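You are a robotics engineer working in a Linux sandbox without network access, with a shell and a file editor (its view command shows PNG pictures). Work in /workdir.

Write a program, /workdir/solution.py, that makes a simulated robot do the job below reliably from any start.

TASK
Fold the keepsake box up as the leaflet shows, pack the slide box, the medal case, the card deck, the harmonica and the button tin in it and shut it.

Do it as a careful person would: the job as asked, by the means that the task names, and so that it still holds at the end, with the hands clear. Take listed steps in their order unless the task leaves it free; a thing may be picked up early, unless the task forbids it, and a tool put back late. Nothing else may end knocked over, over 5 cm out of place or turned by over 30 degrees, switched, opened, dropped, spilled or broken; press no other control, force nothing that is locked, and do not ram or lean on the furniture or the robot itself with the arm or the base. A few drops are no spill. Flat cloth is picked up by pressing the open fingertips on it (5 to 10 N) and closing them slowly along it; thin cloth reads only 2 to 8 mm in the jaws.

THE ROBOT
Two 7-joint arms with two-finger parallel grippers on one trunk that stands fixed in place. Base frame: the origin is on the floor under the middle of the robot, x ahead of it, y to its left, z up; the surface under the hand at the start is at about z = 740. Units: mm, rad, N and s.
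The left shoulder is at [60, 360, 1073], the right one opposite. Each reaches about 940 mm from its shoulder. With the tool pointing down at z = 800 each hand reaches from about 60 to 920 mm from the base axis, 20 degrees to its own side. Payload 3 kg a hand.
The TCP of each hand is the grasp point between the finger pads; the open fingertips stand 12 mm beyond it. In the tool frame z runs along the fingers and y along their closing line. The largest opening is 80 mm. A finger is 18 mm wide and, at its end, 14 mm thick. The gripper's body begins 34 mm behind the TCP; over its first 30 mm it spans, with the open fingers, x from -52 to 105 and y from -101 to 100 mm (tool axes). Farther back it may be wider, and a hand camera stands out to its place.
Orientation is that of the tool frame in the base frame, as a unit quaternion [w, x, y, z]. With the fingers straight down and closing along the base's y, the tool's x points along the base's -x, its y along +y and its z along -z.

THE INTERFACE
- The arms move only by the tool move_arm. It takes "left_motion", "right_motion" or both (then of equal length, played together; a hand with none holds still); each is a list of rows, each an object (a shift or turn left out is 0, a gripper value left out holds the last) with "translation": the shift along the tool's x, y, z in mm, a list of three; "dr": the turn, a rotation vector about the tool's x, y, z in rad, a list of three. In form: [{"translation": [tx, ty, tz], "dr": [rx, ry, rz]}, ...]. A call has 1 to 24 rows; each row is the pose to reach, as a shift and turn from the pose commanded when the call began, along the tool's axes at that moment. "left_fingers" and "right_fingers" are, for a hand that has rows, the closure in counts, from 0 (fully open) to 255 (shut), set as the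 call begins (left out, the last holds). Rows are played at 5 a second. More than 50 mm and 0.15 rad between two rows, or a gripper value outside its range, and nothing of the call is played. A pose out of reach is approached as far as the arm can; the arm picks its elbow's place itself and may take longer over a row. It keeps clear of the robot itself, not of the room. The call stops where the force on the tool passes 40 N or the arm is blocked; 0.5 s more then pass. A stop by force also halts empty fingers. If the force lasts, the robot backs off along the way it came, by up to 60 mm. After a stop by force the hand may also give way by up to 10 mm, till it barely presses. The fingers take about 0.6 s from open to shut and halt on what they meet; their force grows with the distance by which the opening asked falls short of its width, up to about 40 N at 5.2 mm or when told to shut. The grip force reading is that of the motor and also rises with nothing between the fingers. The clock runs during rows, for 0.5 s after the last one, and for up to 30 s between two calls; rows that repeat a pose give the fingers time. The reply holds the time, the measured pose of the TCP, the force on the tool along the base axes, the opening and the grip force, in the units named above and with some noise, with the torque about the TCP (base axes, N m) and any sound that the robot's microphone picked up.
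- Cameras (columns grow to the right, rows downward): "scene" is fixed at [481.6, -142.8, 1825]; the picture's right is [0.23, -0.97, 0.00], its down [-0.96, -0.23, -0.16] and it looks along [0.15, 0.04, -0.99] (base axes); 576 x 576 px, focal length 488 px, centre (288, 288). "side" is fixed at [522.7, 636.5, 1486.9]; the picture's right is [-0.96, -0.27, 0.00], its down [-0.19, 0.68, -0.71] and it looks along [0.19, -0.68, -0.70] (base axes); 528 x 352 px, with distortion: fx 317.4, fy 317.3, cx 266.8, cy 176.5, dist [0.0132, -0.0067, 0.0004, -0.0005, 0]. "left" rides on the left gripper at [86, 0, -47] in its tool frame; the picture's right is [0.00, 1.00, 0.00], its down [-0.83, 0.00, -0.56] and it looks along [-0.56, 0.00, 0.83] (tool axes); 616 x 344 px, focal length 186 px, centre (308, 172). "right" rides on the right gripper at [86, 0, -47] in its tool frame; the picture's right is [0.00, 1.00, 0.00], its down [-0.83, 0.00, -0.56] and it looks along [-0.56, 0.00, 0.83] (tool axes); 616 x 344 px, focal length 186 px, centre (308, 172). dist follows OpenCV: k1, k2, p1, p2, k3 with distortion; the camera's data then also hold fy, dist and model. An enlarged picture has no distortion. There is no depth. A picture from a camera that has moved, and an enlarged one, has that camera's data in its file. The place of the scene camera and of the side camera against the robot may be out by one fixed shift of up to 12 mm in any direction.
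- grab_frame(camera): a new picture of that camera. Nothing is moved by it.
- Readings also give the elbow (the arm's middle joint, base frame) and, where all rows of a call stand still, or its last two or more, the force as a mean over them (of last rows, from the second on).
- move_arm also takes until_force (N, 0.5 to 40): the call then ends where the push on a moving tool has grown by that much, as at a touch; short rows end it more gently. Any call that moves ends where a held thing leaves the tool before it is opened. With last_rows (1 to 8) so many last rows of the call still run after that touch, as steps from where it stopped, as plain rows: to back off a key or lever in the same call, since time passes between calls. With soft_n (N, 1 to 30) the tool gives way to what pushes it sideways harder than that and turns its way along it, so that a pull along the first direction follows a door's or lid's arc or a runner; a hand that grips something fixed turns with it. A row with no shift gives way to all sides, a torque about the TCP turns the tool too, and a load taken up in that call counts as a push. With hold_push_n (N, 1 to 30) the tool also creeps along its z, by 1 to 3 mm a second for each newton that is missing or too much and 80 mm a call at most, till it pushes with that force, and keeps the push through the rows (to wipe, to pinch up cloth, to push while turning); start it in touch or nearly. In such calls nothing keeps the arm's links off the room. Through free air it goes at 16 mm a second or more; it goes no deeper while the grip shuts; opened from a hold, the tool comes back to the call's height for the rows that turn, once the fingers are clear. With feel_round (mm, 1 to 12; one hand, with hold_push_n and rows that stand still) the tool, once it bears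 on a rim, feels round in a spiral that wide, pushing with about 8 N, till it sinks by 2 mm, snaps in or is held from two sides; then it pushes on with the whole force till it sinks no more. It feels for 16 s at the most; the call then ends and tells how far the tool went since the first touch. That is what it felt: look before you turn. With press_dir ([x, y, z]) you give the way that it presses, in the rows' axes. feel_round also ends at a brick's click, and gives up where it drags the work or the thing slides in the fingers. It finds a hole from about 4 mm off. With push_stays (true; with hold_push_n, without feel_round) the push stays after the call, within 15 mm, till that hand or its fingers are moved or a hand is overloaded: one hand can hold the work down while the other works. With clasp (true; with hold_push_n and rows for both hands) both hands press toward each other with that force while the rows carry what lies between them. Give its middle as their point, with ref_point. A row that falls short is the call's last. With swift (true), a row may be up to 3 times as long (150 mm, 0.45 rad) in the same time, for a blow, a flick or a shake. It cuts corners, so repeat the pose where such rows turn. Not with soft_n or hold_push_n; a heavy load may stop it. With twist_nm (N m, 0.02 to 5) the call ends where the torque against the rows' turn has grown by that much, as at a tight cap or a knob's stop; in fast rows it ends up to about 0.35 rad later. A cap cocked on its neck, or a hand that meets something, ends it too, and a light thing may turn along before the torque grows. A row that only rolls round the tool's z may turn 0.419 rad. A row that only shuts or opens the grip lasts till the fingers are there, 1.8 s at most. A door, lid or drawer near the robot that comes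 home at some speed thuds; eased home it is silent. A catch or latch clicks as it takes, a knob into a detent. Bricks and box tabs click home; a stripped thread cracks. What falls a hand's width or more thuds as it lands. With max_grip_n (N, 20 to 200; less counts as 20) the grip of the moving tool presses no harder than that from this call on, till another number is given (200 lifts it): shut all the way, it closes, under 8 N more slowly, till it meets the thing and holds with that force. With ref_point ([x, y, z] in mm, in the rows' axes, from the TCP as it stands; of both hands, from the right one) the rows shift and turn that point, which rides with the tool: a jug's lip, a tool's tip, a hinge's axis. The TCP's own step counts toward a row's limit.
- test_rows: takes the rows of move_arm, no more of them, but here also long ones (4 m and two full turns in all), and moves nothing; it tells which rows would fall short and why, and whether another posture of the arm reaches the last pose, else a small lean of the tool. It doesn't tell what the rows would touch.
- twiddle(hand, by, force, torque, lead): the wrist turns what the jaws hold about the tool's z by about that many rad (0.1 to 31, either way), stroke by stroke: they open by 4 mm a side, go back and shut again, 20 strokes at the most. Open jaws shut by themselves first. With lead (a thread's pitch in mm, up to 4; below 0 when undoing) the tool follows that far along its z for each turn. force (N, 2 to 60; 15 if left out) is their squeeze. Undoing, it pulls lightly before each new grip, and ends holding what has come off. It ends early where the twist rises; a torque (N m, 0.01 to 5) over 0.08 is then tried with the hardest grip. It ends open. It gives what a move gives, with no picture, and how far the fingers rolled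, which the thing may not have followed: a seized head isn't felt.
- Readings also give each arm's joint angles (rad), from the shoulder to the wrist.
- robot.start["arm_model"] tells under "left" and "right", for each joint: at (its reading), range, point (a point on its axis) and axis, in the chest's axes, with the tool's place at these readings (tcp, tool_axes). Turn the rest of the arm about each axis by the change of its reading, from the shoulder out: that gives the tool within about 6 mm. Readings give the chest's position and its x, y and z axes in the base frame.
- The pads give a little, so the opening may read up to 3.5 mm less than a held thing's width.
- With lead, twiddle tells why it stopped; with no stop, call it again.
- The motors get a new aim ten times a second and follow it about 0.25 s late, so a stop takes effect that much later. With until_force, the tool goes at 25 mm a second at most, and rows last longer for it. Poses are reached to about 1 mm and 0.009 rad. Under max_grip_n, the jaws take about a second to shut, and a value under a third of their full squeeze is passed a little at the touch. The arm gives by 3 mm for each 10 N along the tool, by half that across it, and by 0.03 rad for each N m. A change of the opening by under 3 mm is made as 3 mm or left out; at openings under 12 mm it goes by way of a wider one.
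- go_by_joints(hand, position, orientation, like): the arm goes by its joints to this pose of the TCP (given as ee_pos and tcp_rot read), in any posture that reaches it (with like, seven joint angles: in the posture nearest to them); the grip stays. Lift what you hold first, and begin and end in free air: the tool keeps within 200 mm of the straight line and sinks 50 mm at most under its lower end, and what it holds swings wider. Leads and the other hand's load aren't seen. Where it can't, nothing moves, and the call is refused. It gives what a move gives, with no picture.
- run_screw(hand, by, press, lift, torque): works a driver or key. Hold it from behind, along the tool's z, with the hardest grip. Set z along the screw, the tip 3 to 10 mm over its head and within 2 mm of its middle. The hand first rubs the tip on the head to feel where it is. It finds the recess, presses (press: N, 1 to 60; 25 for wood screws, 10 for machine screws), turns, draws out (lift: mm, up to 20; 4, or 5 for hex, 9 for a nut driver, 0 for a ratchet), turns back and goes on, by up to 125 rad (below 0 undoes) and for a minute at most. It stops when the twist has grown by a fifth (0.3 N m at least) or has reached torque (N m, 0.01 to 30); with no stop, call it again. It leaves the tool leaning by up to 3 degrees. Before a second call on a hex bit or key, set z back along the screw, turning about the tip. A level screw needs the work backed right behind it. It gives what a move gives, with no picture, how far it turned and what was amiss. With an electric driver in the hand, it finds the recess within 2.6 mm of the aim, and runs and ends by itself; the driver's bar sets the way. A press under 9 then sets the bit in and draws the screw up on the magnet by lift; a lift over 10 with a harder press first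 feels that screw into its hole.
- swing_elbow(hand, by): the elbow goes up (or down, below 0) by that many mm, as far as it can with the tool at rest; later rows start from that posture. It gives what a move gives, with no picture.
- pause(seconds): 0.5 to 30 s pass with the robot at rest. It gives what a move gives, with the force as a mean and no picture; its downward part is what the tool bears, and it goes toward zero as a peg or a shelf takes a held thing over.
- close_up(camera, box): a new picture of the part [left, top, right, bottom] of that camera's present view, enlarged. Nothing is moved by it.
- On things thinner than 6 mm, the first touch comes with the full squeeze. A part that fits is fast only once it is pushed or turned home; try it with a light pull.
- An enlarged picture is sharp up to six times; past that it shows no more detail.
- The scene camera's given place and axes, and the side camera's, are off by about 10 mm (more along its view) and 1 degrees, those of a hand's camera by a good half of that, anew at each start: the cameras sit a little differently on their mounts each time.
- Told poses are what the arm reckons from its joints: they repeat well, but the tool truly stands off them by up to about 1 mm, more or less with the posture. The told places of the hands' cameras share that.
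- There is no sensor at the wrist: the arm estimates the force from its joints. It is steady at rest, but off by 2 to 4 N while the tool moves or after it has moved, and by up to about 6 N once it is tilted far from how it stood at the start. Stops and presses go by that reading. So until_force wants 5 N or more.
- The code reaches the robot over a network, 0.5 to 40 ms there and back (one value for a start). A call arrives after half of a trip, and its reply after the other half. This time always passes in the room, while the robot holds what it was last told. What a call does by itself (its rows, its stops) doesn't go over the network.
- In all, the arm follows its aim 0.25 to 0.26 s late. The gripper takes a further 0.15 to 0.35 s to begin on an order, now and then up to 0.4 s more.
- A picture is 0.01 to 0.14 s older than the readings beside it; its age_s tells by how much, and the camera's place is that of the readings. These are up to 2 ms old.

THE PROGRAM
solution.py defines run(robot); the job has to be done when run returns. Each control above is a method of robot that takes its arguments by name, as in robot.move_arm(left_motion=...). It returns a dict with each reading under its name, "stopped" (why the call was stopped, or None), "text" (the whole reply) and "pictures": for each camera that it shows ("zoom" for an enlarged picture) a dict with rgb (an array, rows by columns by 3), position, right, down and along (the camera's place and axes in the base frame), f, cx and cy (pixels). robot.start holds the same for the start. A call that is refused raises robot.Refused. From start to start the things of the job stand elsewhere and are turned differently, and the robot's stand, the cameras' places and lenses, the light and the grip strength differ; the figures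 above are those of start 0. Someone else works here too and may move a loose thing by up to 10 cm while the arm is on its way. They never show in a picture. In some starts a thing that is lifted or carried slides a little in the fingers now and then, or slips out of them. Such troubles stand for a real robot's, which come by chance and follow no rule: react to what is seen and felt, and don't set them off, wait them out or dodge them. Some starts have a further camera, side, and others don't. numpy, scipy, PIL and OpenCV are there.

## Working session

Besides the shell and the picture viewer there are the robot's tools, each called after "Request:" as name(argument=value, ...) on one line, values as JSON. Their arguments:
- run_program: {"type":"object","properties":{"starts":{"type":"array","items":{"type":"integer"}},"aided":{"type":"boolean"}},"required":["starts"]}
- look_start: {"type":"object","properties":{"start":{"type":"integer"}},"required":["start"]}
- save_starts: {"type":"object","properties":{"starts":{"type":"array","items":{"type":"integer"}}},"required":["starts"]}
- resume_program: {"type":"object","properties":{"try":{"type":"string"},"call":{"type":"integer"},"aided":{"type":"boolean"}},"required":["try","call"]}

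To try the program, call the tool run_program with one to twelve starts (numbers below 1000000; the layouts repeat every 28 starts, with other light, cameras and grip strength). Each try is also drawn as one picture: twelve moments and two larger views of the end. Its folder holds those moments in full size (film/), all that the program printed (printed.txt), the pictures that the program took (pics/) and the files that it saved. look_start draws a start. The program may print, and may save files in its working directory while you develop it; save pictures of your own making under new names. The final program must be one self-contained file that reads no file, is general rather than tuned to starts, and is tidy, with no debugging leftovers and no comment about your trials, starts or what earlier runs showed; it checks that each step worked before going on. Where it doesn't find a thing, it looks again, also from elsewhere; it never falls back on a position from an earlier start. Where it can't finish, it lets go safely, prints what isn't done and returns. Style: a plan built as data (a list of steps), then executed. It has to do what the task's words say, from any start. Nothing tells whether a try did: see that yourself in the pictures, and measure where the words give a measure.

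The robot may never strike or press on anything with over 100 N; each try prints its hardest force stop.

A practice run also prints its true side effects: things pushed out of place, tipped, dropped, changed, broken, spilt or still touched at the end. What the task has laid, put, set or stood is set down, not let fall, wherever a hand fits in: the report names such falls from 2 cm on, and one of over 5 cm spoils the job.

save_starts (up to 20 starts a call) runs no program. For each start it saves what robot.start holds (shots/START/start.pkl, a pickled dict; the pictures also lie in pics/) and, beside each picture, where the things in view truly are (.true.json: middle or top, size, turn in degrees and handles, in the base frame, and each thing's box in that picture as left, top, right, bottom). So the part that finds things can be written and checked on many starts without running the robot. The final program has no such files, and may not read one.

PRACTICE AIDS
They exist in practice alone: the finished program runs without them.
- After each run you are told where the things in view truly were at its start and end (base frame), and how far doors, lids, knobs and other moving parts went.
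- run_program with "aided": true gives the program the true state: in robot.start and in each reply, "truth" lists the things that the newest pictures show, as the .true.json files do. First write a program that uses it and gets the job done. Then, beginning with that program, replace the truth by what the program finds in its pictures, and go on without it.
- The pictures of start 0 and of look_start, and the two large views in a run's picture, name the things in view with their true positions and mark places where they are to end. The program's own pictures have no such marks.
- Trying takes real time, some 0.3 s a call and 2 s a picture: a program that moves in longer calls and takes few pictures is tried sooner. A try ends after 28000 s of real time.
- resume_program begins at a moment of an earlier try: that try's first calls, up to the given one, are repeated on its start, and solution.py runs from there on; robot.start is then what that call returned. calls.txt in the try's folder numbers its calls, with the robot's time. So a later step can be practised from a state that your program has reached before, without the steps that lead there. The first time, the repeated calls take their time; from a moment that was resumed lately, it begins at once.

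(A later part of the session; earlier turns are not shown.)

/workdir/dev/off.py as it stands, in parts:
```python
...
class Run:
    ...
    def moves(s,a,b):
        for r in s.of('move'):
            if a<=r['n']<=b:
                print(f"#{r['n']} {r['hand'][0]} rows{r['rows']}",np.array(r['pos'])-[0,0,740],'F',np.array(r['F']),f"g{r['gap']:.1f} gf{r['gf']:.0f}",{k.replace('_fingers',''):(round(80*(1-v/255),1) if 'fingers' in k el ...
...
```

```bash
cd /workdir; cat dev/wrap.py dev/trace.py dev/mk.py dev/off.py
```

```text
# ======================================================================= development wrapper
import pickle, time, base64, traceback
np.set_printoptions(precision=1, suppress=True, linewidth=200)
_LOG = open('log.txt', 'w')
_REC = open('rec.pkl', 'wb')
_G = {}
_ABBR = {'front wall': 'FW', 'wall top': 'WT', 'inner wall': 'IW', 'back wall': 'BW', 'lid': 'LID', 'flap': 'FL',
         'near side': 'NS', 'far side': 'FS', 'near front ear': 'nfe', 'far front ear': 'ffe', 'near back ear': 'nbe',
         'far back ear': 'fbe', 'near wing': 'NW', 'far wing': 'FWg'}


def _log(*a):
    p = _G['proxy']
    print(f"#{p.n} {p.t:.0f}s", *a, file=_LOG, flush=True)


def _rec(**k):
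    pickle.dump(dict(k, n=_G['proxy'].n), _REC); _REC.flush()


class _Proxy:
    def __init__(s, robot, n):
        s.r, s.n, s.start, s.Refused, s.fresh, s.t = robot, n, robot.start, robot.Refused, {}, robot.start['time_s']
        s.take(robot.start)

    def take(s, r):
        s.t = r.get('time_s', s.t)
        if r.get('truth'):
            s.fresh = {t['name']: t for t in r['truth']}

    def __getattr__(s, name):
        f = getattr(s.r, name)

        def call(**kw):
            s.n += 1
            try:
                r = f(**kw)
            except s.Refused as e:
                _log('REFUSED', name, e); raise
            s.take(r)
            extra = {k: v for k, v in r.items() if k not in s.start and k not in ('truth', 'text') and not any(w in k for w in ('allow', 'mean force', 'taken', 'stops so far', 'stopped in', 'still pressing'))}
            if name == 'move_arm':
                h = 'left' if 'left_motion' in kw else 'right'
                _rec(kind='move', hand=h, t=s.t, pos=r[h + '_ee_pos'], rot=r[h + '_tcp_rot'], F=r[h + '_contact_force'], gap=r[h + '_finger_gap'],
                     gf=r[h + '_finger_force'], q={x: r[x + '_joint angles'] for x in HANDS}, truth=_tstr(), stopped=r['stopped'],
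                     opts={k: v for k, v in kw.items() if 'motion' not in k}, rows=len(kw[h + '_motion']))
            if r.get('stopped'):
                _log('  STOP', name, r['stopped'][:95], '|', _tstr())
            if extra:
                _log('  extra', str(extra)[:260])
            return r
        return call


def _mirrored():
    return 'job' in _G and _G['job'].arms.flip[1, 1] < 0


def _true():
    f = _G['proxy'].fresh
    st = np.full(3 + len(HINGES), np.nan)
    m = _mirrored()
    if 'keepsake box' in f:
        t = f['keepsake box']
        st[:3] = t['centre'][0], t['centre'][1], t['yaw']
        if m:
            st[1:3] = -st[1], wrap(180 - st[2])
    for h in HINGES:
        n = h.replace('near', 'right' if m else 'left').replace('far', 'left' if m else 'right').replace('wing', 'lid wing').replace('flap', 'lid flap')
        if 'keepsake box ' + n in f:
            st[INDEX[h]] = f['keepsake box ' + n]['now']
    return st


def _true_thing(name):
    t = _G['proxy'].fresh.get(name)
    if not t:
        return np.full(3, np.nan)
    return np.array([t['centre'][0], t['centre'][1], t['yaw']]) * ([1, -1, -1] if _mirrored() else 1)


def _tstr():
    t = _true()
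    tilt = _G['proxy'].fresh.get('keepsake box', {}).get('tilt', 0)
    return f"T {t[0]:.0f} {t[1]:.0f} {t[2]:.0f} " + (f'tilt{tilt} ' if tilt else '') + ' '.join(f'{_ABBR[h]}={t[INDEX[h]]:.0f}' for h in HINGES if abs(t[INDEX[h]]) > 0.9)


def _cmp(state):
    t = _true()
    e = state - t
    return (f"at {state[0]:.0f} {state[1]:.0f} {state[2]:.1f} err {e[0]:.1f} {e[1]:.1f} {wrap(e[2]):.1f} | " +
            ' '.join(f'{_ABBR[h]}={state[INDEX[h]]:.0f}/{t[INDEX[h]]:.0f}' for h in HINGES if abs(t[INDEX[h]]) > 0.9 or abs(state[INDEX[h]]) > 0.9))


def _hook(cls, name, before=None, after=None):
    f = getattr(cls, name)

    def g(self, *a, **k):
        ctx = before(self, *a, **k) if before else None
        r = f(self, *a, **k)
        if after:
            x = after(self, ctx, r, *a, **k)
            if x is not None:
                return x
        return r
    setattr(cls, name, g)


def _view_after(self, ctx, r, picture, camera, flip, tool, gap, load=()):
    self.n = _G['proxy'].n
    _rec(kind='view', picture={k: v for k, v in picture.items() if k != 'rgb'}, mount=camera.mount.copy(), cast=camera.cast.copy(), flip=flip, tool=tool,
         gap=gap, load=load, true=_true(), things={n: _true_thing(n) for n in THINGS})


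_hook(View, '__init__', after=_view_after)
_fine = fine_fit


def fine_fit(*a, **k):
    r = _fine(*a, **k)
    _G.setdefault('shares', []).append(round(r[1], 2))
    return r


def _measure_before(self, views, spans=None):
    _G['shares'] = []
    return self.blank.state.copy(), time.process_time()


def _measure_after(self, ctx, ok, views, spans=None):
    _rec(kind='measure', views=[v.n for v in views], prior=ctx[0], spans=spans, state=self.blank.state.copy(), ok=ok, true=_true(), shares=_G['shares'])
    _log('  measure', 'ok' if ok else 'FAILED', _G['shares'], f'{time.process_time() - ctx[1]:.1f}s', _cmp(self.blank.state))
    if CHEAT:
        t = _true()
        e = abs(self.blank.state - t)
        bad = e > np.r_[4, 6, 2, np.full(len(HINGES), 9)]
        if bad.any() or not ok:
            _log('  CHEAT', [(['x', 'y', 'yaw'] + HINGES)[i] for i in np.flatnonzero(bad)])
            self.blank.state = np.where(bad, t, self.blank.state)
            return True


_hook(Bench, 'measure', _measure_before, _measure_after)


def _sight_after(self, ctx, ok, name, views, allowed, floor=0.0):
    t = _true_thing(name)
    p = self.places.get(name, np.full(3, np.nan))
    _rec(kind='sight', views=[v.n for v in views], name=name, floor=floor, place=p, ok=ok, true=t, state=self.blank.state.copy(), before=ctx)
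    _log('  sight', name, 'ok' if ok else 'FAILED', p, 'err', np.r_[p[:2] - t[:2], wrap(p[2] - t[2], 180)], _G.get('fits'))


def _sight_before(self, name, *a, **k):
    _G['fits'] = []
    return self.places.get(name)


_hook(Bench, 'sight', _sight_before, _sight_after)
_find = find_thing


def find_thing(*a, **k):
    r = _find(*a, **k)
    _G.setdefault('fits', []).append(round(r[1], 2))
    return r


def _clear(*a, **k):
    _G['shares'] = []


_hook(Bench, 'find_blank', _clear, lambda self, c, r: _log('  found', _G['shares'], _cmp(self.blank.state), 'gain', self.gain))
_hook(Bench, 'tune_camera', _clear, lambda self, c, r, hand: _log('  tuned', hand, _G['shares'], _cmp(self.blank.state), 'mount', self.cameras[hand].mount.round(2).tolist(), 'cast', self.cameras[hand].cast.round(2).tolist()))
_hook(Bench, 'survey', None, lambda self, c, r: _log('  edge', self.edge, 'work', self.work.state[:3]))


def _trace(cls, name):
    def brief(a):
        return [np.round(x, 1).tolist() if isinstance(x, (np.ndarray, float)) else x for x in a if isinstance(x, (str, int, float, np.ndarray))]
    _hook(cls, name, lambda self, *a, **k: _log(' >', name, *brief(a)), lambda self, c, r, *a, **k: _log(' <', name, *brief([r]), _tstr()))


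for _c, _names in TRACE(globals()):
    for _n in _names.split():
        _trace(_c, _n)


def _save(job, number):
    d = {k: v for k, v in job.__dict__.items() if k not in ('arms', 'cameras', 'blank', 'work')}
    _rec(kind='step', number=number, title=PLAN[number][0], job=d, blank=job.blank.state, work=job.work.state, cams={h: c.__dict__ for h, c in job.cameras.items()},
         arms={k: v for k, v in job.arms.__dict__.items() if k not in ('robot', 'reply')})


_carry = carry_out


def run(robot):
    saved = pickle.loads(base64.b64decode(RESUME)) if RESUME else None
    proxy = _G['proxy'] = _Proxy(robot, saved['n'] if saved else 0)
    job = _G['job'] = Job(proxy)
    first = 0
    if saved:
        job.__dict__.update(saved['job']); job.arms.__dict__.update(saved['arms'])
        job.blank.state, job.work.state = saved['blank'], saved['work']
        for h in HANDS:
            job.cameras[h].__dict__.update(saved['cams'][h])
        titles = [s[0] for s in PLAN]
        first = titles.index(FROM or saved['title'])
    t0 = time.time()
    for number, (title, action, *arguments) in enumerate(PLAN):
        if number < first:
            continue
        _save(job, number)
        if UNTIL and title.startswith(UNTIL):
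            print('until', title, f'call {proxy.n} t {proxy.t:.0f} real {time.time() - t0:.0f}'); return
        _log('STEP', number, title, f'(real {time.time() - t0:.0f})')
        try:
            _carry(job, getattr(Job, action.__name__), arguments)
        except (GiveUp, robot.Refused) as why:
            _log('GAVE UP', why)
            print('GAVE UP', title, why, f'call {proxy.n} t {proxy.t:.0f}')
            job.let_go()
            return
        except Exception:
            _log('CRASH', traceback.format_exc())
            print('CRASH', title, traceback.format_exc()[-400:])
            return
    _log('DONE', _tstr())
    print('DONE', f'call {proxy.n} t {proxy.t:.0f} real {time.time() - t0:.0f}')
def TRACE(g):
    return [(g['Pinch'], 'climb sweep'), (g['Bench'], 'hold_down seek look_again draw_near take lower put_down spare_place'), (g['Job'], 'press_over seat_tabs let_go')]
"""mk.py [until=TITLE] [cheat=1] [resume=RUN:STEPNO] [from=TITLE] [extra=file] -> solution.py with the dev wrapper"""
import sys,glob,pickle,base64,py_compile
a=dict(x.split('=',1) for x in sys.argv[1:])
src=''.join(open(f).read() for f in sorted(glob.glob('/workdir/src/[a-z]_*.py')))
def records(d):
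    out=[]
    with open(d+'/rec.pkl','rb') as f:
        while True:
            try: out.append(pickle.load(f))
            except EOFError: return out
res=''
if 'resume' in a:
    run,step=a['resume'].split(':')
    d=glob.glob(f'/workdir/runs/{run}*')[0]
    r=[r for r in records(d) if r['kind']=='step' and r['number']==int(step)][0]
    print('resume',d.split('/')[-1],'call',r['n'],r['title'])
    res=base64.b64encode(pickle.dumps(r)).decode()
head=f"\n\nUNTIL={a.get('until','')!r}\nCHEAT={int(a.get('cheat',0))}\nFROM={a.get('from','')!r}\nRESUME={res!r}\n"
head+=open('/workdir/dev/trace.py').read()
extra=open('/workdir/dev/'+a['extra']).read() if 'extra' in a else ''
open(a.get('out','/workdir/solution.py'),'w').write(src+head+open('/workdir/dev/wrap.py').read()+extra)
py_compile.compile(a.get('out','/workdir/solution.py'),doraise=True)
"""offline helpers: from off import *"""
import sys,glob,pickle,json,os
import numpy as np,cv2
from PIL import Image
np.set_printoptions(precision=1,suppress=True,linewidth=200)
exec(''.join(open(f).read() for f in sorted(glob.glob('/workdir/src/[a-z]_*.py'))))
class Run:
    def __init__(s,name):
        s.d=glob.glob(f'/workdir/runs/{name}')[0] if glob.glob(f'/workdir/runs/{name}') else glob.glob(f'/workdir/runs/{name}*')[0]
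        s.r=[]
        with open(s.d+'/rec.pkl','rb') as f:
            while True:
                try: s.r.append(pickle.load(f))
                except EOFError: break
        s.vr={r['n']:r for r in s.r if r['kind']=='view'}
        files=sorted((f for f in glob.glob(s.d+'/pics/*.json') if f.endswith(('left.json','right.json'))),key=lambda f:int(os.path.basename(f).split('_')[0]))
        files=[(f,json.load(open(f))) for f in files]
        s.file={}
        for n,r in s.vr.items():
            for i,(f,j) in enumerate(files):
                if np.abs(np.array(j['position'])-r['picture']['position']).max()<0.12 and np.abs(np.array(j['along'])-r['picture']['along']).max()<2e-3:
                    s.file[n]=f[:-5]+'.png'; files=files[i+1:]; break
    def of(s,kind): return [r for r in s.r if r['kind']==kind]
    def rgb(s,n): return np.array(Image.open(s.file[n]).convert('RGB'))
    def view(s,n,cam=None):
        r=s.vr[n]
        if cam is None:
            cam=Camera(); cam.mount=r['mount'].copy(); cam.cast=r['cast'].copy()
        v=View(dict(r['picture'],rgb=s.rgb(n)),cam,r['flip'],r['tool'],r['gap'],r['load']); v.rgb=s.rgb(n); v.n=n; v.rec=r
        return v
    def moves(s,a,b):
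        for r in s.of('move'):
            if a<=r['n']<=b:
                print(f"#{r['n']} {r['hand'][0]} rows{r['rows']}",np.array(r['pos'])-[0,0,740],'F',np.array(r['F']),f"g{r['gap']:.1f} gf{r['gf']:.0f}",{k.replace('_fingers',''):(round(80*(1-v/255),1) if 'fingers' in k else v) for k,v in r['opts'].items() if k!='press_dir'},r['truth'],'STOP' if r['stopped'] else '')
def overlay(v,state,k=2,things=()):
    im=cv2.resize(v.rgb,None,fx=k,fy=k,interpolation=cv2.INTER_CUBIC)
    if state is not None:
        px,seen=v.project(faces(state)[1])
        for part in RIM_PARTS:
            if seen[part].all(): cv2.polylines(im,[np.int32(((px[part]+.5)*k-.5)*16)],True,(0,0,255),1,cv2.LINE_AA,4)
        e=v.outline(state,5)
        if e:
            m=e.misfit(unfold(state)); p,_=v.project(place(unfold(state),e.points,e.panels))
            for q,nn,mm,f in zip(p,e.normals,m,e.found):
                cv2.circle(im,tuple(np.int32((q+nn*mm+.5)*k)),2,(0,255,0) if f and abs(mm)<1.2 else (255,0,0) if f else (255,0,255),-1)
    for name,pose,floor in things:
        cv2.polylines(im,[np.int32(cv2.convexHull(np.float32(v.project(body(name,pose,floor))[0]))*k+k/2)],True,(255,0,255),1)
    cv2.putText(im,str(v.n),(5,20),0,.7,(255,255,0),2)
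    return im
def sheet(ims,cols=2,out='/workdir/tmp/m.png'):
    ims=list(ims)
    while len(ims)%cols: ims.append(np.zeros_like(ims[0]))
    Image.fromarray(np.vstack([np.hstack(ims[i:i+cols]) for i in range(0,len(ims),cols)])).save(out)
```

```bash
cd /workdir/dev; ls ../runs | tail -12; python3 -c "
from off import *
r=Run('082_start12')
r.moves(586,700)
" | cut -c1-230 | sed -e 's/NS=[0-9]* //; s/FS=[0-9]* //'
```

```text
080_start12
080_start5
081_start0
081_start10
081_start12
081_start3
081_start5
082_start0
082_start10
082_start12
082_start3
082_start5
#587 l rows2 [588.  188.4 129.9] F [ 0.8 -0.4 -0.6] g79.8 gf0 {} T 591 -34 -1 WT=62 IW=2 nfe=82 nbe=85 ffe=84 fbe=86 
#588 l rows9 [350.9 411.6 231.2] F [ 0.  -0.2  0.4] g79.8 gf0 {} T 591 -34 -1 WT=62 IW=2 nfe=82 nbe=85 
#589 r rows13 [593.1 -51.4 124.3] F [ 0.8  0.  -0.9] g0.0 gf23 {'right': 0.0} T 591 -34 -1 nfe=82 nbe=85 ffe=84 fbe=86 
#592 r rows4 [593.2 -52.4  15.9] F [ 0.3  1.  -1. ] g0.0 gf22 {} T 591 -34 -1 nfe=82 nbe=85 ffe=84 fbe=86 
#593 r rows8 [593.8 -52.2  15. ] F [-4.2 -2.3 27.4] g0.0 gf22 {'hold_push_n': 28, 'push_stays': True} T 592 -34 -1 nfe=82 nbe=85 ffe=84 fbe=86 
#594 l rows8 [587.8 274.2 111.9] F [ 0.   0.5 -0.7] g49.8 gf0 {'left': 49.9} T 592 -34 -1 WT=62 IW=1 nfe=82 nbe=85 fbe=86 
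#597 l rows3 [589.8 172.  140.6] F [ 0.   0.6 -0.5] g49.8 gf0 {'left': 49.9} T 592 -34 -1 WT=62 IW=1 nfe=82 nbe=85 ffe=84 fbe=86 
#600 l rows7 [589.4 211.3  30.2] F [ 1.4 -0.8 -0.6] g43.8 gf0 {'left': 43.9} T 592 -35 -1 WT=62 IW=1 nfe=82 nbe=85 ffe=84 fbe=86 
#601 l rows6 [589.9 209.1  31.7] F [ 1.9 -5.8  3.1] g2.9 gf18 {'max_grip_n': 20, 'left': 0.0} T 592 -35 -1 WT=57 IW=4 nfe=82 nbe=85 ffe=84 fbe=86 
#602 l rows24 [591.1 155.8  86.8] F [-0.5  3.3 -3.6] g2.9 gf19 {} T 593 -35 -1 tilt1 FW=67 WT=33 IW=-5 nfe=87 nbe=85 ffe=87 fbe=86 
#603 l rows5 [591.4 137.9  88.4] F [-1.6  3.7 -2.9] g2.9 gf19 {} T 593 -35 -1 tilt1 FW=84 WT=25 IW=-6 nfe=89 nbe=85 ffe=89 fbe=86 
#605 l rows8 [590.8 166.8  82.4] F [ 0.9 -1.3 -4.2] g2.9 gf18 {} T 593 -35 -1 tilt1 FW=59 WT=33 IW=-2 nfe=86 nbe=85 ffe=86 fbe=86 
#606 l rows4 [590.8 167.1  83. ] F [ 0.2 -0.1  0.2] g39.9 gf0 {'max_grip_n': 200, 'left': 39.8} T 593 -35 -1 FW=46 WT=42 IW=-1 nfe=84 nbe=85 ffe=85 fbe=86 
#607 l rows2 [590.4 166.8 143.8] F [ 0.3 -0.8  0.3] g39.9 gf0 {} T 593 -35 -1 FW=46 WT=42 IW=-1 nbe=85 ffe=85 fbe=86 
#608 l rows3 [588.9 272.1 111. ] F [ 0.4 -0.9 -0.4] g49.9 gf0 {'left': 49.9} T 593 -35 -1 FW=46 WT=42 IW=-1 nbe=85 ffe=85 fbe=86 
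#611 l rows3 [589.6 175.3 141.7] F [-0.3 -0.4 -0.9] g49.9 gf0 {'left': 49.9} T 593 -35 -1 FW=46 WT=42 IW=-1 nfe=84 nbe=85 fbe=86 
#614 l rows7 [589.7 247.6  56.7] F [ 0.9 -0.8 -0.9] g52.9 gf0 {'left': 52.1} T 593 -35 -1 FW=46 WT=42 IW=-1 nfe=84 nbe=85 ffe=85 fbe=86 
#615 l rows9 [590.2 213.4  79.4] F [ 1.1 -1.9 -0.3] g52.9 gf0 {'left': 52.1} T 593 -35 -1 FW=47 WT=50 nfe=84 nbe=85 ffe=85 fbe=86 
#616 l rows7 [590.6 180.6  85.1] F [ 0.6 -0.7 -0.4] g52.8 gf0 {'left': 52.1} T 593 -35 -1 FW=58 WT=60 IW=1 nfe=86 nbe=85 ffe=86 fbe=86 
#617 l rows6 [591.1 153.7  81.1] F [-0.6  0.6  0.2] g52.8 gf0 {'left': 52.1} T 593 -35 -1 FW=68 WT=68 IW=2 nfe=87 nbe=85 ffe=87 fbe=86 
#618 l rows3 [591.1 144.2  71.2] F [ 1.9 -0.2  1. ] g53.0 gf0 {'left': 52.1} T 593 -35 -1 FW=70 WT=79 IW=4 nfe=87 nbe=85 ffe=88 fbe=86 
#619 l rows3 [591.8 134.   69.9] F [0.4 4.4 1.7] g35.5 gf1 {'left': 34.8} T 593 -35 -1 FW=91 WT=62 IW=2 nfe=93 nbe=85 ffe=92 fbe=86 
#620 l rows2 [592.2 132.5  62.8] F [2.4 2.3 5.1] g39.0 gf2 {'left': 37.3} T 593 -35 -1 FW=90 WT=72 IW=3 nfe=94 nbe=85 ffe=92 fbe=86 
#621 l rows3 [592.1 131.5  58.8] F [0.5 3.6 4.8] g35.6 gf2 {'left': 35.1} T 593 -35 -1 FW=91 WT=84 IW=6 nfe=94 nbe=85 ffe=92 fbe=86 
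#622 l rows3 [592.4 130.3  55.1] F [0.3 5.6 4.5] g32.2 gf2 {'left': 31.7} T 593 -35 -1 FW=91 WT=95 IW=9 nfe=93 nbe=85 ffe=92 fbe=86 
#623 l rows2 [592.3 129.3  52.1] F [-2.3  7.6 12.9] g30.2 gf3 {'left': 28.9} T 593 -35 -1 FW=91 WT=99 IW=18 nfe=93 nbe=85 ffe=92 fbe=86 
#624 l rows1 [592.5 129.7  49.1] F [ 0.1  4.7 13.8] g27.8 gf6 {'left': 26.7} T 593 -35 -1 FW=90 WT=99 IW=28 nfe=92 nbe=85 ffe=92 fbe=86 
#625 l rows1 [592.6 130.6  45.7] F [-1.6  4.7 11.6] g24.2 gf10 {'left': 24.2} T 593 -35 -1 FW=90 WT=98 IW=42 nfe=91 nbe=85 ffe=91 fbe=86 
#626 l rows1 [592.3 130.5  42.4] F [ 1.2  0.9 -1.4] g23.7 gf5 {'left': 22.0} T 593 -35 -1 FW=90 WT=98 IW=49 nfe=91 nbe=85 ffe=91 fbe=86 STOP
#627 l rows1 [592.4 130.7  41.9] F [0.9 3.1 9.3] g23.5 gf4 {'left': 22.0} T 593 -35 -1 FW=90 WT=98 IW=50 nfe=90 nbe=85 ffe=90 fbe=86 
#628 l rows1 [592.3 132.9  40.5] F [-0.6  4.8 11.1] g18.9 gf29 {'left': 19.1} T 593 -35 -1 FW=90 WT=97 IW=61 nfe=90 nbe=85 ffe=90 fbe=86 
#629 l rows1 [592.3 132.9  40.5] F [ 0.8  2.9 14.6] g18.9 gf13 {'left': 16.3} T 593 -35 -1 FW=90 WT=97 IW=60 nfe=90 nbe=85 ffe=90 fbe=86 
#630 l rows1 [592.3 133.   40.5] F [ 0.   0.6 16.1] g18.9 gf24 {'left': 12.9} T 593 -35 -1 FW=90 WT=97 IW=60 nfe=90 nbe=85 ffe=90 fbe=86 
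#631 l rows1 [592.3 133.1  40.5] F [-0.8 -1.8 17.8] g18.7 gf24 {'left': 9.4} T 593 -35 -1 FW=90 WT=97 IW=61 nfe=90 nbe=85 ffe=90 fbe=86 
#632 l rows4 [592.5 134.5  40.5] F [-4.5  1.2 22.1] g17.9 gf18 {'left': 13.5} T 593 -35 -1 FW=89 WT=96 IW=63 nfe=90 nbe=85 ffe=90 fbe=86 
#633 l rows2 [592.6 134.2  39.9] F [-7.5  4.  37. ] g18.5 gf20 {} T 593 -35 -1 FW=89 WT=96 IW=63 nfe=90 nbe=85 ffe=90 fbe=86 
#635 l rows5 [592.7 134.1  39.7] F [ 1.2 -1.1 17.7] g18.2 gf30 {'left': 10.0} T 593 -35 -1 FW=89 WT=96 IW=64 nfe=90 nbe=85 ffe=90 fbe=86 
#636 l rows2 [592.7 134.   39.7] F [-3.8  2.4 34.6] g17.9 gf30 {} T 593 -35 -1 FW=89 WT=95 IW=65 nfe=90 nbe=85 ffe=90 fbe=86 
#638 l rows5 [590.7 134.6  30.4] F [-0.4 -3.4  0.1] g30.4 gf1 {'left': 30.1} T 593 -35 -1 FW=89 WT=96 IW=62 nfe=90 nbe=85 ffe=90 fbe=86 
#639 l rows2 [591.1 134.2  25.5] F [-0.6 -4.4  5.7] g30.6 gf2 {} T 593 -35 -1 FW=89 WT=97 IW=63 nfe=90 nbe=85 ffe=90 fbe=86 
#640 l rows1 [590.9 133.5  23.7] F [ 1.4 -4.7  6.3] g30.7 gf2 {} T 593 -35 -1 FW=89 WT=97 IW=63 nfe=90 nbe=85 ffe=90 fbe=86 
#641 l rows1 [590.5 132.8  22. ] F [ 1.3 -5.1  8.2] g30.9 gf3 {} T 593 -35 -1 FW=89 WT=97 IW=63 nfe=90 nbe=85 ffe=90 fbe=86 
#642 l rows1 [589.9 132.4  20.5] F [ 2.5 -7.7 12.9] g30.9 gf4 {} T 593 -35 -1 FW=89 WT=96 IW=63 nfe=90 nbe=85 ffe=90 fbe=86 
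#643 l rows1 [589.9 132.5  20.5] F [ 0.1 -5.4 18.3] g30.9 gf3 {} T 593 -35 -1 FW=89 WT=96 IW=63 nfe=90 nbe=85 ffe=90 fbe=86 
#644 l rows1 [590.  132.5  20.4] F [ 0.  -3.1 25.2] g30.9 gf3 {} T 593 -35 -1 FW=89 WT=96 IW=63 nfe=90 nbe=85 ffe=90 fbe=86 
#645 l rows1 [590.1 132.5  20.4] F [ 0.2 -1.1 29.6] g30.9 gf3 {} T 593 -35 -1 FW=89 WT=96 IW=63 nfe=90 nbe=85 ffe=90 fbe=86 
#647 l rows9 [589.3 132.7  28.3] F [ 0.  -8.6 -5.8] g21.8 gf24 {'left': 13.5} T 593 -36 -1 tilt2 FW=89 WT=87 IW=77 BW=2 nfe=90 nbe=85 ffe=90 fbe=86 
#648 l rows2 [589.7 134.2  22.9] F [-1.6 -5.1 -1.4] g20.9 gf26 {} T 593 -37 -1 FW=89 WT=84 IW=81 nfe=90 nbe=85 ffe=90 fbe=86 
#649 l rows1 [589.9 134.6  21.5] F [ 1.4 -3.7  1.9] g20.3 gf25 {} T 593 -37 -1 FW=89 WT=83 IW=84 nfe=90 nbe=85 ffe=90 fbe=86 
#650 l rows1 [589.9 134.7  21.6] F [-0.2 -3.7  7.7] g20.2 gf25 {} T 593 -37 -1 FW=89 WT=82 IW=84 nfe=90 nbe=85 ffe=90 fbe=86 
#651 l rows1 [589.9 134.8  21.6] F [ 0.3 -1.7 14. ] g20.2 gf24 {} T 593 -37 -1 FW=89 WT=82 IW=84 nfe=90 nbe=85 ffe=90 fbe=86 
#652 l rows1 [589.9 134.8  21.6] F [-1.  -1.6 21.4] g20.0 gf24 {} T 593 -37 -1 FW=89 WT=82 IW=85 nfe=90 nbe=85 ffe=90 fbe=86 
#653 l rows1 [589.8 134.9  21.6] F [ 0.   0.  25.8] g19.9 gf23 {} T 593 -37 -1 FW=89 WT=82 IW=85 nfe=90 nbe=85 ffe=90 fbe=86 
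#654 l rows1 [589.8 135.   21.6] F [-1.1  1.1 28.4] g19.6 gf29 {} T 593 -37 -1 FW=89 WT=81 IW=86 nfe=90 nbe=85 ffe=90 fbe=86 
#656 l rows9 [589.5 135.3  28.3] F [-1.6 -3.2 -6.2] g17.3 gf23 {'left': 10.0} T 593 -37 -1 tilt2 FW=89 WT=77 IW=92 BW=2 nfe=90 nbe=85 ffe=90 fbe=86 
#657 l rows2 [590.1 136.4  22.5] F [-2.5 -1.2 -0.8] g16.5 gf21 {} T 593 -37 -1 FW=89 WT=75 IW=95 nfe=90 nbe=85 ffe=90 fbe=86 
#658 l rows1 [590.3 136.6  22. ] F [-3.  -0.2  4.6] g16.2 gf19 {} T 593 -37 -1 FW=89 WT=75 IW=96 nfe=90 nbe=85 ffe=90 fbe=86 
#659 l rows1 [590.3 136.8  22.1] F [-1.3 -1.3  7.9] g15.7 gf28 {} T 593 -37 -1 FW=89 WT=74 IW=98 nfe=90 nbe=85 ffe=90 fbe=86 
#660 l rows1 [590.3 136.9  22.1] F [-3.3  0.  14.9] g15.5 gf26 {} T 593 -37 -1 FW=89 WT=74 IW=98 nfe=90 nbe=85 ffe=90 fbe=86 
#661 l rows1 [590.2 137.1  22.4] F [ 0.2  0.6 23.5] g15.3 gf26 {} T 593 -37 -1 FW=89 WT=73 IW=98 nfe=90 nbe=85 ffe=90 fbe=86 
#662 l rows1 [590.2 137.1  22.4] F [-1.8  0.9 23.7] g15.2 gf18 {} T 593 -37 -1 FW=89 WT=73 IW=99 nfe=90 nbe=85 ffe=90 fbe=86 
#663 l rows1 [590.2 137.2  22.4] F [ 1.9  1.1 29.6] g15.1 gf17 {} T 593 -37 -1 FW=89 WT=73 IW=99 nfe=90 nbe=85 ffe=90 fbe=86 
#665 l rows9 [591.  136.8  31.5] F [0.2 0.  0.6] g30.0 gf0 {'left': 30.1} T 593 -37 -1 FW=89 WT=73 IW=100 nfe=90 nbe=85 ffe=90 fbe=86 
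#666 l rows2 [590.9 136.4  24.3] F [ 1.3 -2.4 -0.2] g30.3 gf1 {} T 593 -37 -1 FW=88 WT=73 IW=89 nfe=90 nbe=85 ffe=90 fbe=86 
#667 l rows1 [590.6 136.5  22.2] F [ 0.  -1.8  3.2] g30.2 gf1 {} T 593 -37 -1 FW=88 WT=76 IW=87 nfe=90 nbe=85 ffe=90 fbe=86 
#668 l rows1 [590.6 136.3  21.7] F [ 1.8 -2.8  7.2] g30.2 gf1 {} T 593 -37 -1 FW=88 WT=81 IW=82 nfe=90 nbe=85 ffe=90 fbe=86 
#669 l rows1 [590.9 135.8  20.8] F [ 2.1 -4.6 11.1] g30.2 gf0 {} T 593 -37 -1 FW=89 WT=88 IW=75 nfe=90 nbe=85 ffe=90 fbe=86 
#670 l rows1 [591.  135.7  20.6] F [ 1.8 -1.9 16.2] g30.2 gf1 {} T 593 -37 -1 FW=89 WT=89 IW=74 nfe=90 nbe=85 ffe=90 fbe=86 
#671 l rows1 [591.  135.7  20.6] F [ 1.6 -2.3 23.1] g30.2 gf0 {} T 593 -37 -1 FW=89 WT=89 IW=74 nfe=90 nbe=85 ffe=90 fbe=86 
#672 l rows1 [591.1 135.6  20.5] F [-1.  -0.7 30.6] g30.2 gf0 {} T 593 -37 -1 FW=89 WT=89 IW=73 nfe=90 nbe=85 ffe=90 fbe=86 
#674 l rows10 [590.4 136.7  29.4] F [ 0.7 -3.4 -4.1] g14.6 gf7 {'left': 13.5} T 593 -37 -1 tilt2 FW=89 WT=72 IW=100 BW=2 nfe=90 nbe=85 ffe=90 fbe=86 
#675 l rows2 [590.6 137.3  23.4] F [-3.  -0.3 -1. ] g15.0 gf7 {} T 593 -37 -1 FW=89 WT=72 IW=100 nfe=90 nbe=85 ffe=90 fbe=86 
#676 l rows1 [590.6 137.   22.7] F [-0.8 -0.3  3.9] g15.0 gf7 {} T 593 -37 -1 FW=89 WT=72 IW=101 nfe=90 nbe=85 ffe=90 fbe=86 
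#677 l rows1 [590.6 137.   22.7] F [-2.4  1.   9.6] g15.0 gf7 {} T 593 -37 -1 FW=89 WT=72 IW=101 nfe=90 nbe=85 ffe=90 fbe=86 
#678 l rows1 [590.6 137.   22.5] F [-0.4  0.9 15.2] g14.8 gf7 {} T 593 -37 -1 FW=89 WT=72 IW=101 nfe=90 nbe=85 ffe=90 fbe=86 
#679 l rows1 [590.6 137.   22.4] F [-0.3  0.1 21.8] g14.8 gf7 {} T 593 -37 -1 FW=89 WT=72 IW=101 nfe=90 nbe=85 ffe=90 fbe=86 
#680 l rows1 [590.7 137.   22.4] F [ 0.2  2.  26.4] g14.8 gf7 {} T 593 -37 -1 FW=89 WT=72 IW=101 nfe=90 nbe=85 ffe=90 fbe=86 
#682 l rows9 [590.8 137.5  29.5] F [-2.  -0.9 -5.2] g12.5 gf11 {'left': 10.0} T 593 -36 -1 tilt2 FW=90 WT=70 IW=105 BW=2 nfe=90 nbe=85 ffe=90 fbe=86 
#683 l rows2 [590.7 138.   23.4] F [-2.2  1.7 -0.8] g12.6 gf11 {} T 593 -36 -1 FW=90 WT=70 IW=105 nfe=90 nbe=85 ffe=90 fbe=86 
#684 l rows1 [591.  137.8  22.8] F [-3.6  2.6  2.9] g12.6 gf11 {} T 593 -36 -1 FW=90 WT=70 IW=106 nfe=90 nbe=85 ffe=90 fbe=86 
#685 l rows1 [591.  137.8  22.8] F [-2.2  2.8 10.4] g12.5 gf11 {} T 593 -36 -1 FW=90 WT=70 IW=106 nfe=90 nbe=85 ffe=90 fbe=86 
#686 l rows1 [591.  137.8  22.7] F [-2.4  2.4 17. ] g12.5 gf10 {} T 593 -36 -1 FW=90 WT=70 IW=106 nfe=90 nbe=85 ffe=90 fbe=86 
#687 l rows1 [591.  137.9  22.7] F [ 0.5  1.7 20.7] g12.3 gf10 {} T 593 -36 -1 FW=90 WT=70 IW=106 nfe=90 nbe=85 ffe=90 fbe=86 
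#688 l rows1 [591.  138.   22.6] F [ 0.5  1.4 27.6] g12.3 gf11 {} T 593 -36 -1 FW=90 WT=70 IW=106 nfe=90 nbe=85 ffe=90 fbe=86 
#690 l rows9 [591.2 136.4  30.8] F [-0.4 -0.5 -0.7] g30.3 gf0 {'left': 30.1} T 593 -36 -1 FW=90 WT=70 IW=106 nfe=90 nbe=85 ffe=90 fbe=86 
#691 l rows2 [591.2 136.9  23.8] F [0.2 0.2 1. ] g30.3 gf0 {} T 593 -36 -1 FW=90 WT=70 IW=106 nfe=90 nbe=85 ffe=90 fbe=86 
#692 l rows1 [591.1 136.9  22.8] F [-0.8  0.   4.4] g30.3 gf0 {} T 593 -36 -1 FW=90 WT=70 IW=106 nfe=90 nbe=85 ffe=90 fbe=86 
#693 l rows1 [591.3 136.9  22.7] F [-0.1 -0.9 11. ] g30.3 gf0 {} T 593 -36 -1 FW=90 WT=70 IW=106 nfe=90 nbe=85 ffe=90 fbe=86 
#694 l rows1 [591.3 136.9  22.7] F [ 1.1 -0.2 17.2] g30.3 gf0 {} T 593 -36 -1 FW=90 WT=70 IW=106 nfe=90 nbe=85 ffe=90 fbe=86 
#695 l rows1 [591.3 136.9  22.7] F [-0.4  0.5 22.1] g30.3 gf0 {} T 593 -36 -1 FW=90 WT=70 IW=106 nfe=90 nbe=85 ffe=90 fbe=86 
#696 l rows1 [591.3 136.8  22.6] F [ 2.4  0.5 28.2] g30.3 gf0 {} T 593 -36 -1 FW=90 WT=70 IW=105 nfe=90 nbe=85 ffe=90 fbe=86 
#697 l rows1 [591.3 136.8  22.6] F [ 1.6  0.9 30.7] g30.3 gf0 {} T 593 -36 -1 FW=90 WT=70 IW=105 nfe=90 nbe=85 ffe=90 fbe=86 
#699 l rows6 [590.8 136.9  30.9] F [ 0.3 -0.9  0.2] g30.3 gf0 {} T 593 -36 -1 FW=90 WT=70 IW=106 nfe=90 nbe=85 ffe=90 fbe=86 
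#700 l rows2 [591.3 137.4 100.6] F [ 1.  -1.  -0.3] g30.3 gf0 {} T 593 -36 -1 FW=90 WT=70 IW=106 nfe=90 nbe=85 ffe=90 fbe=86 
```

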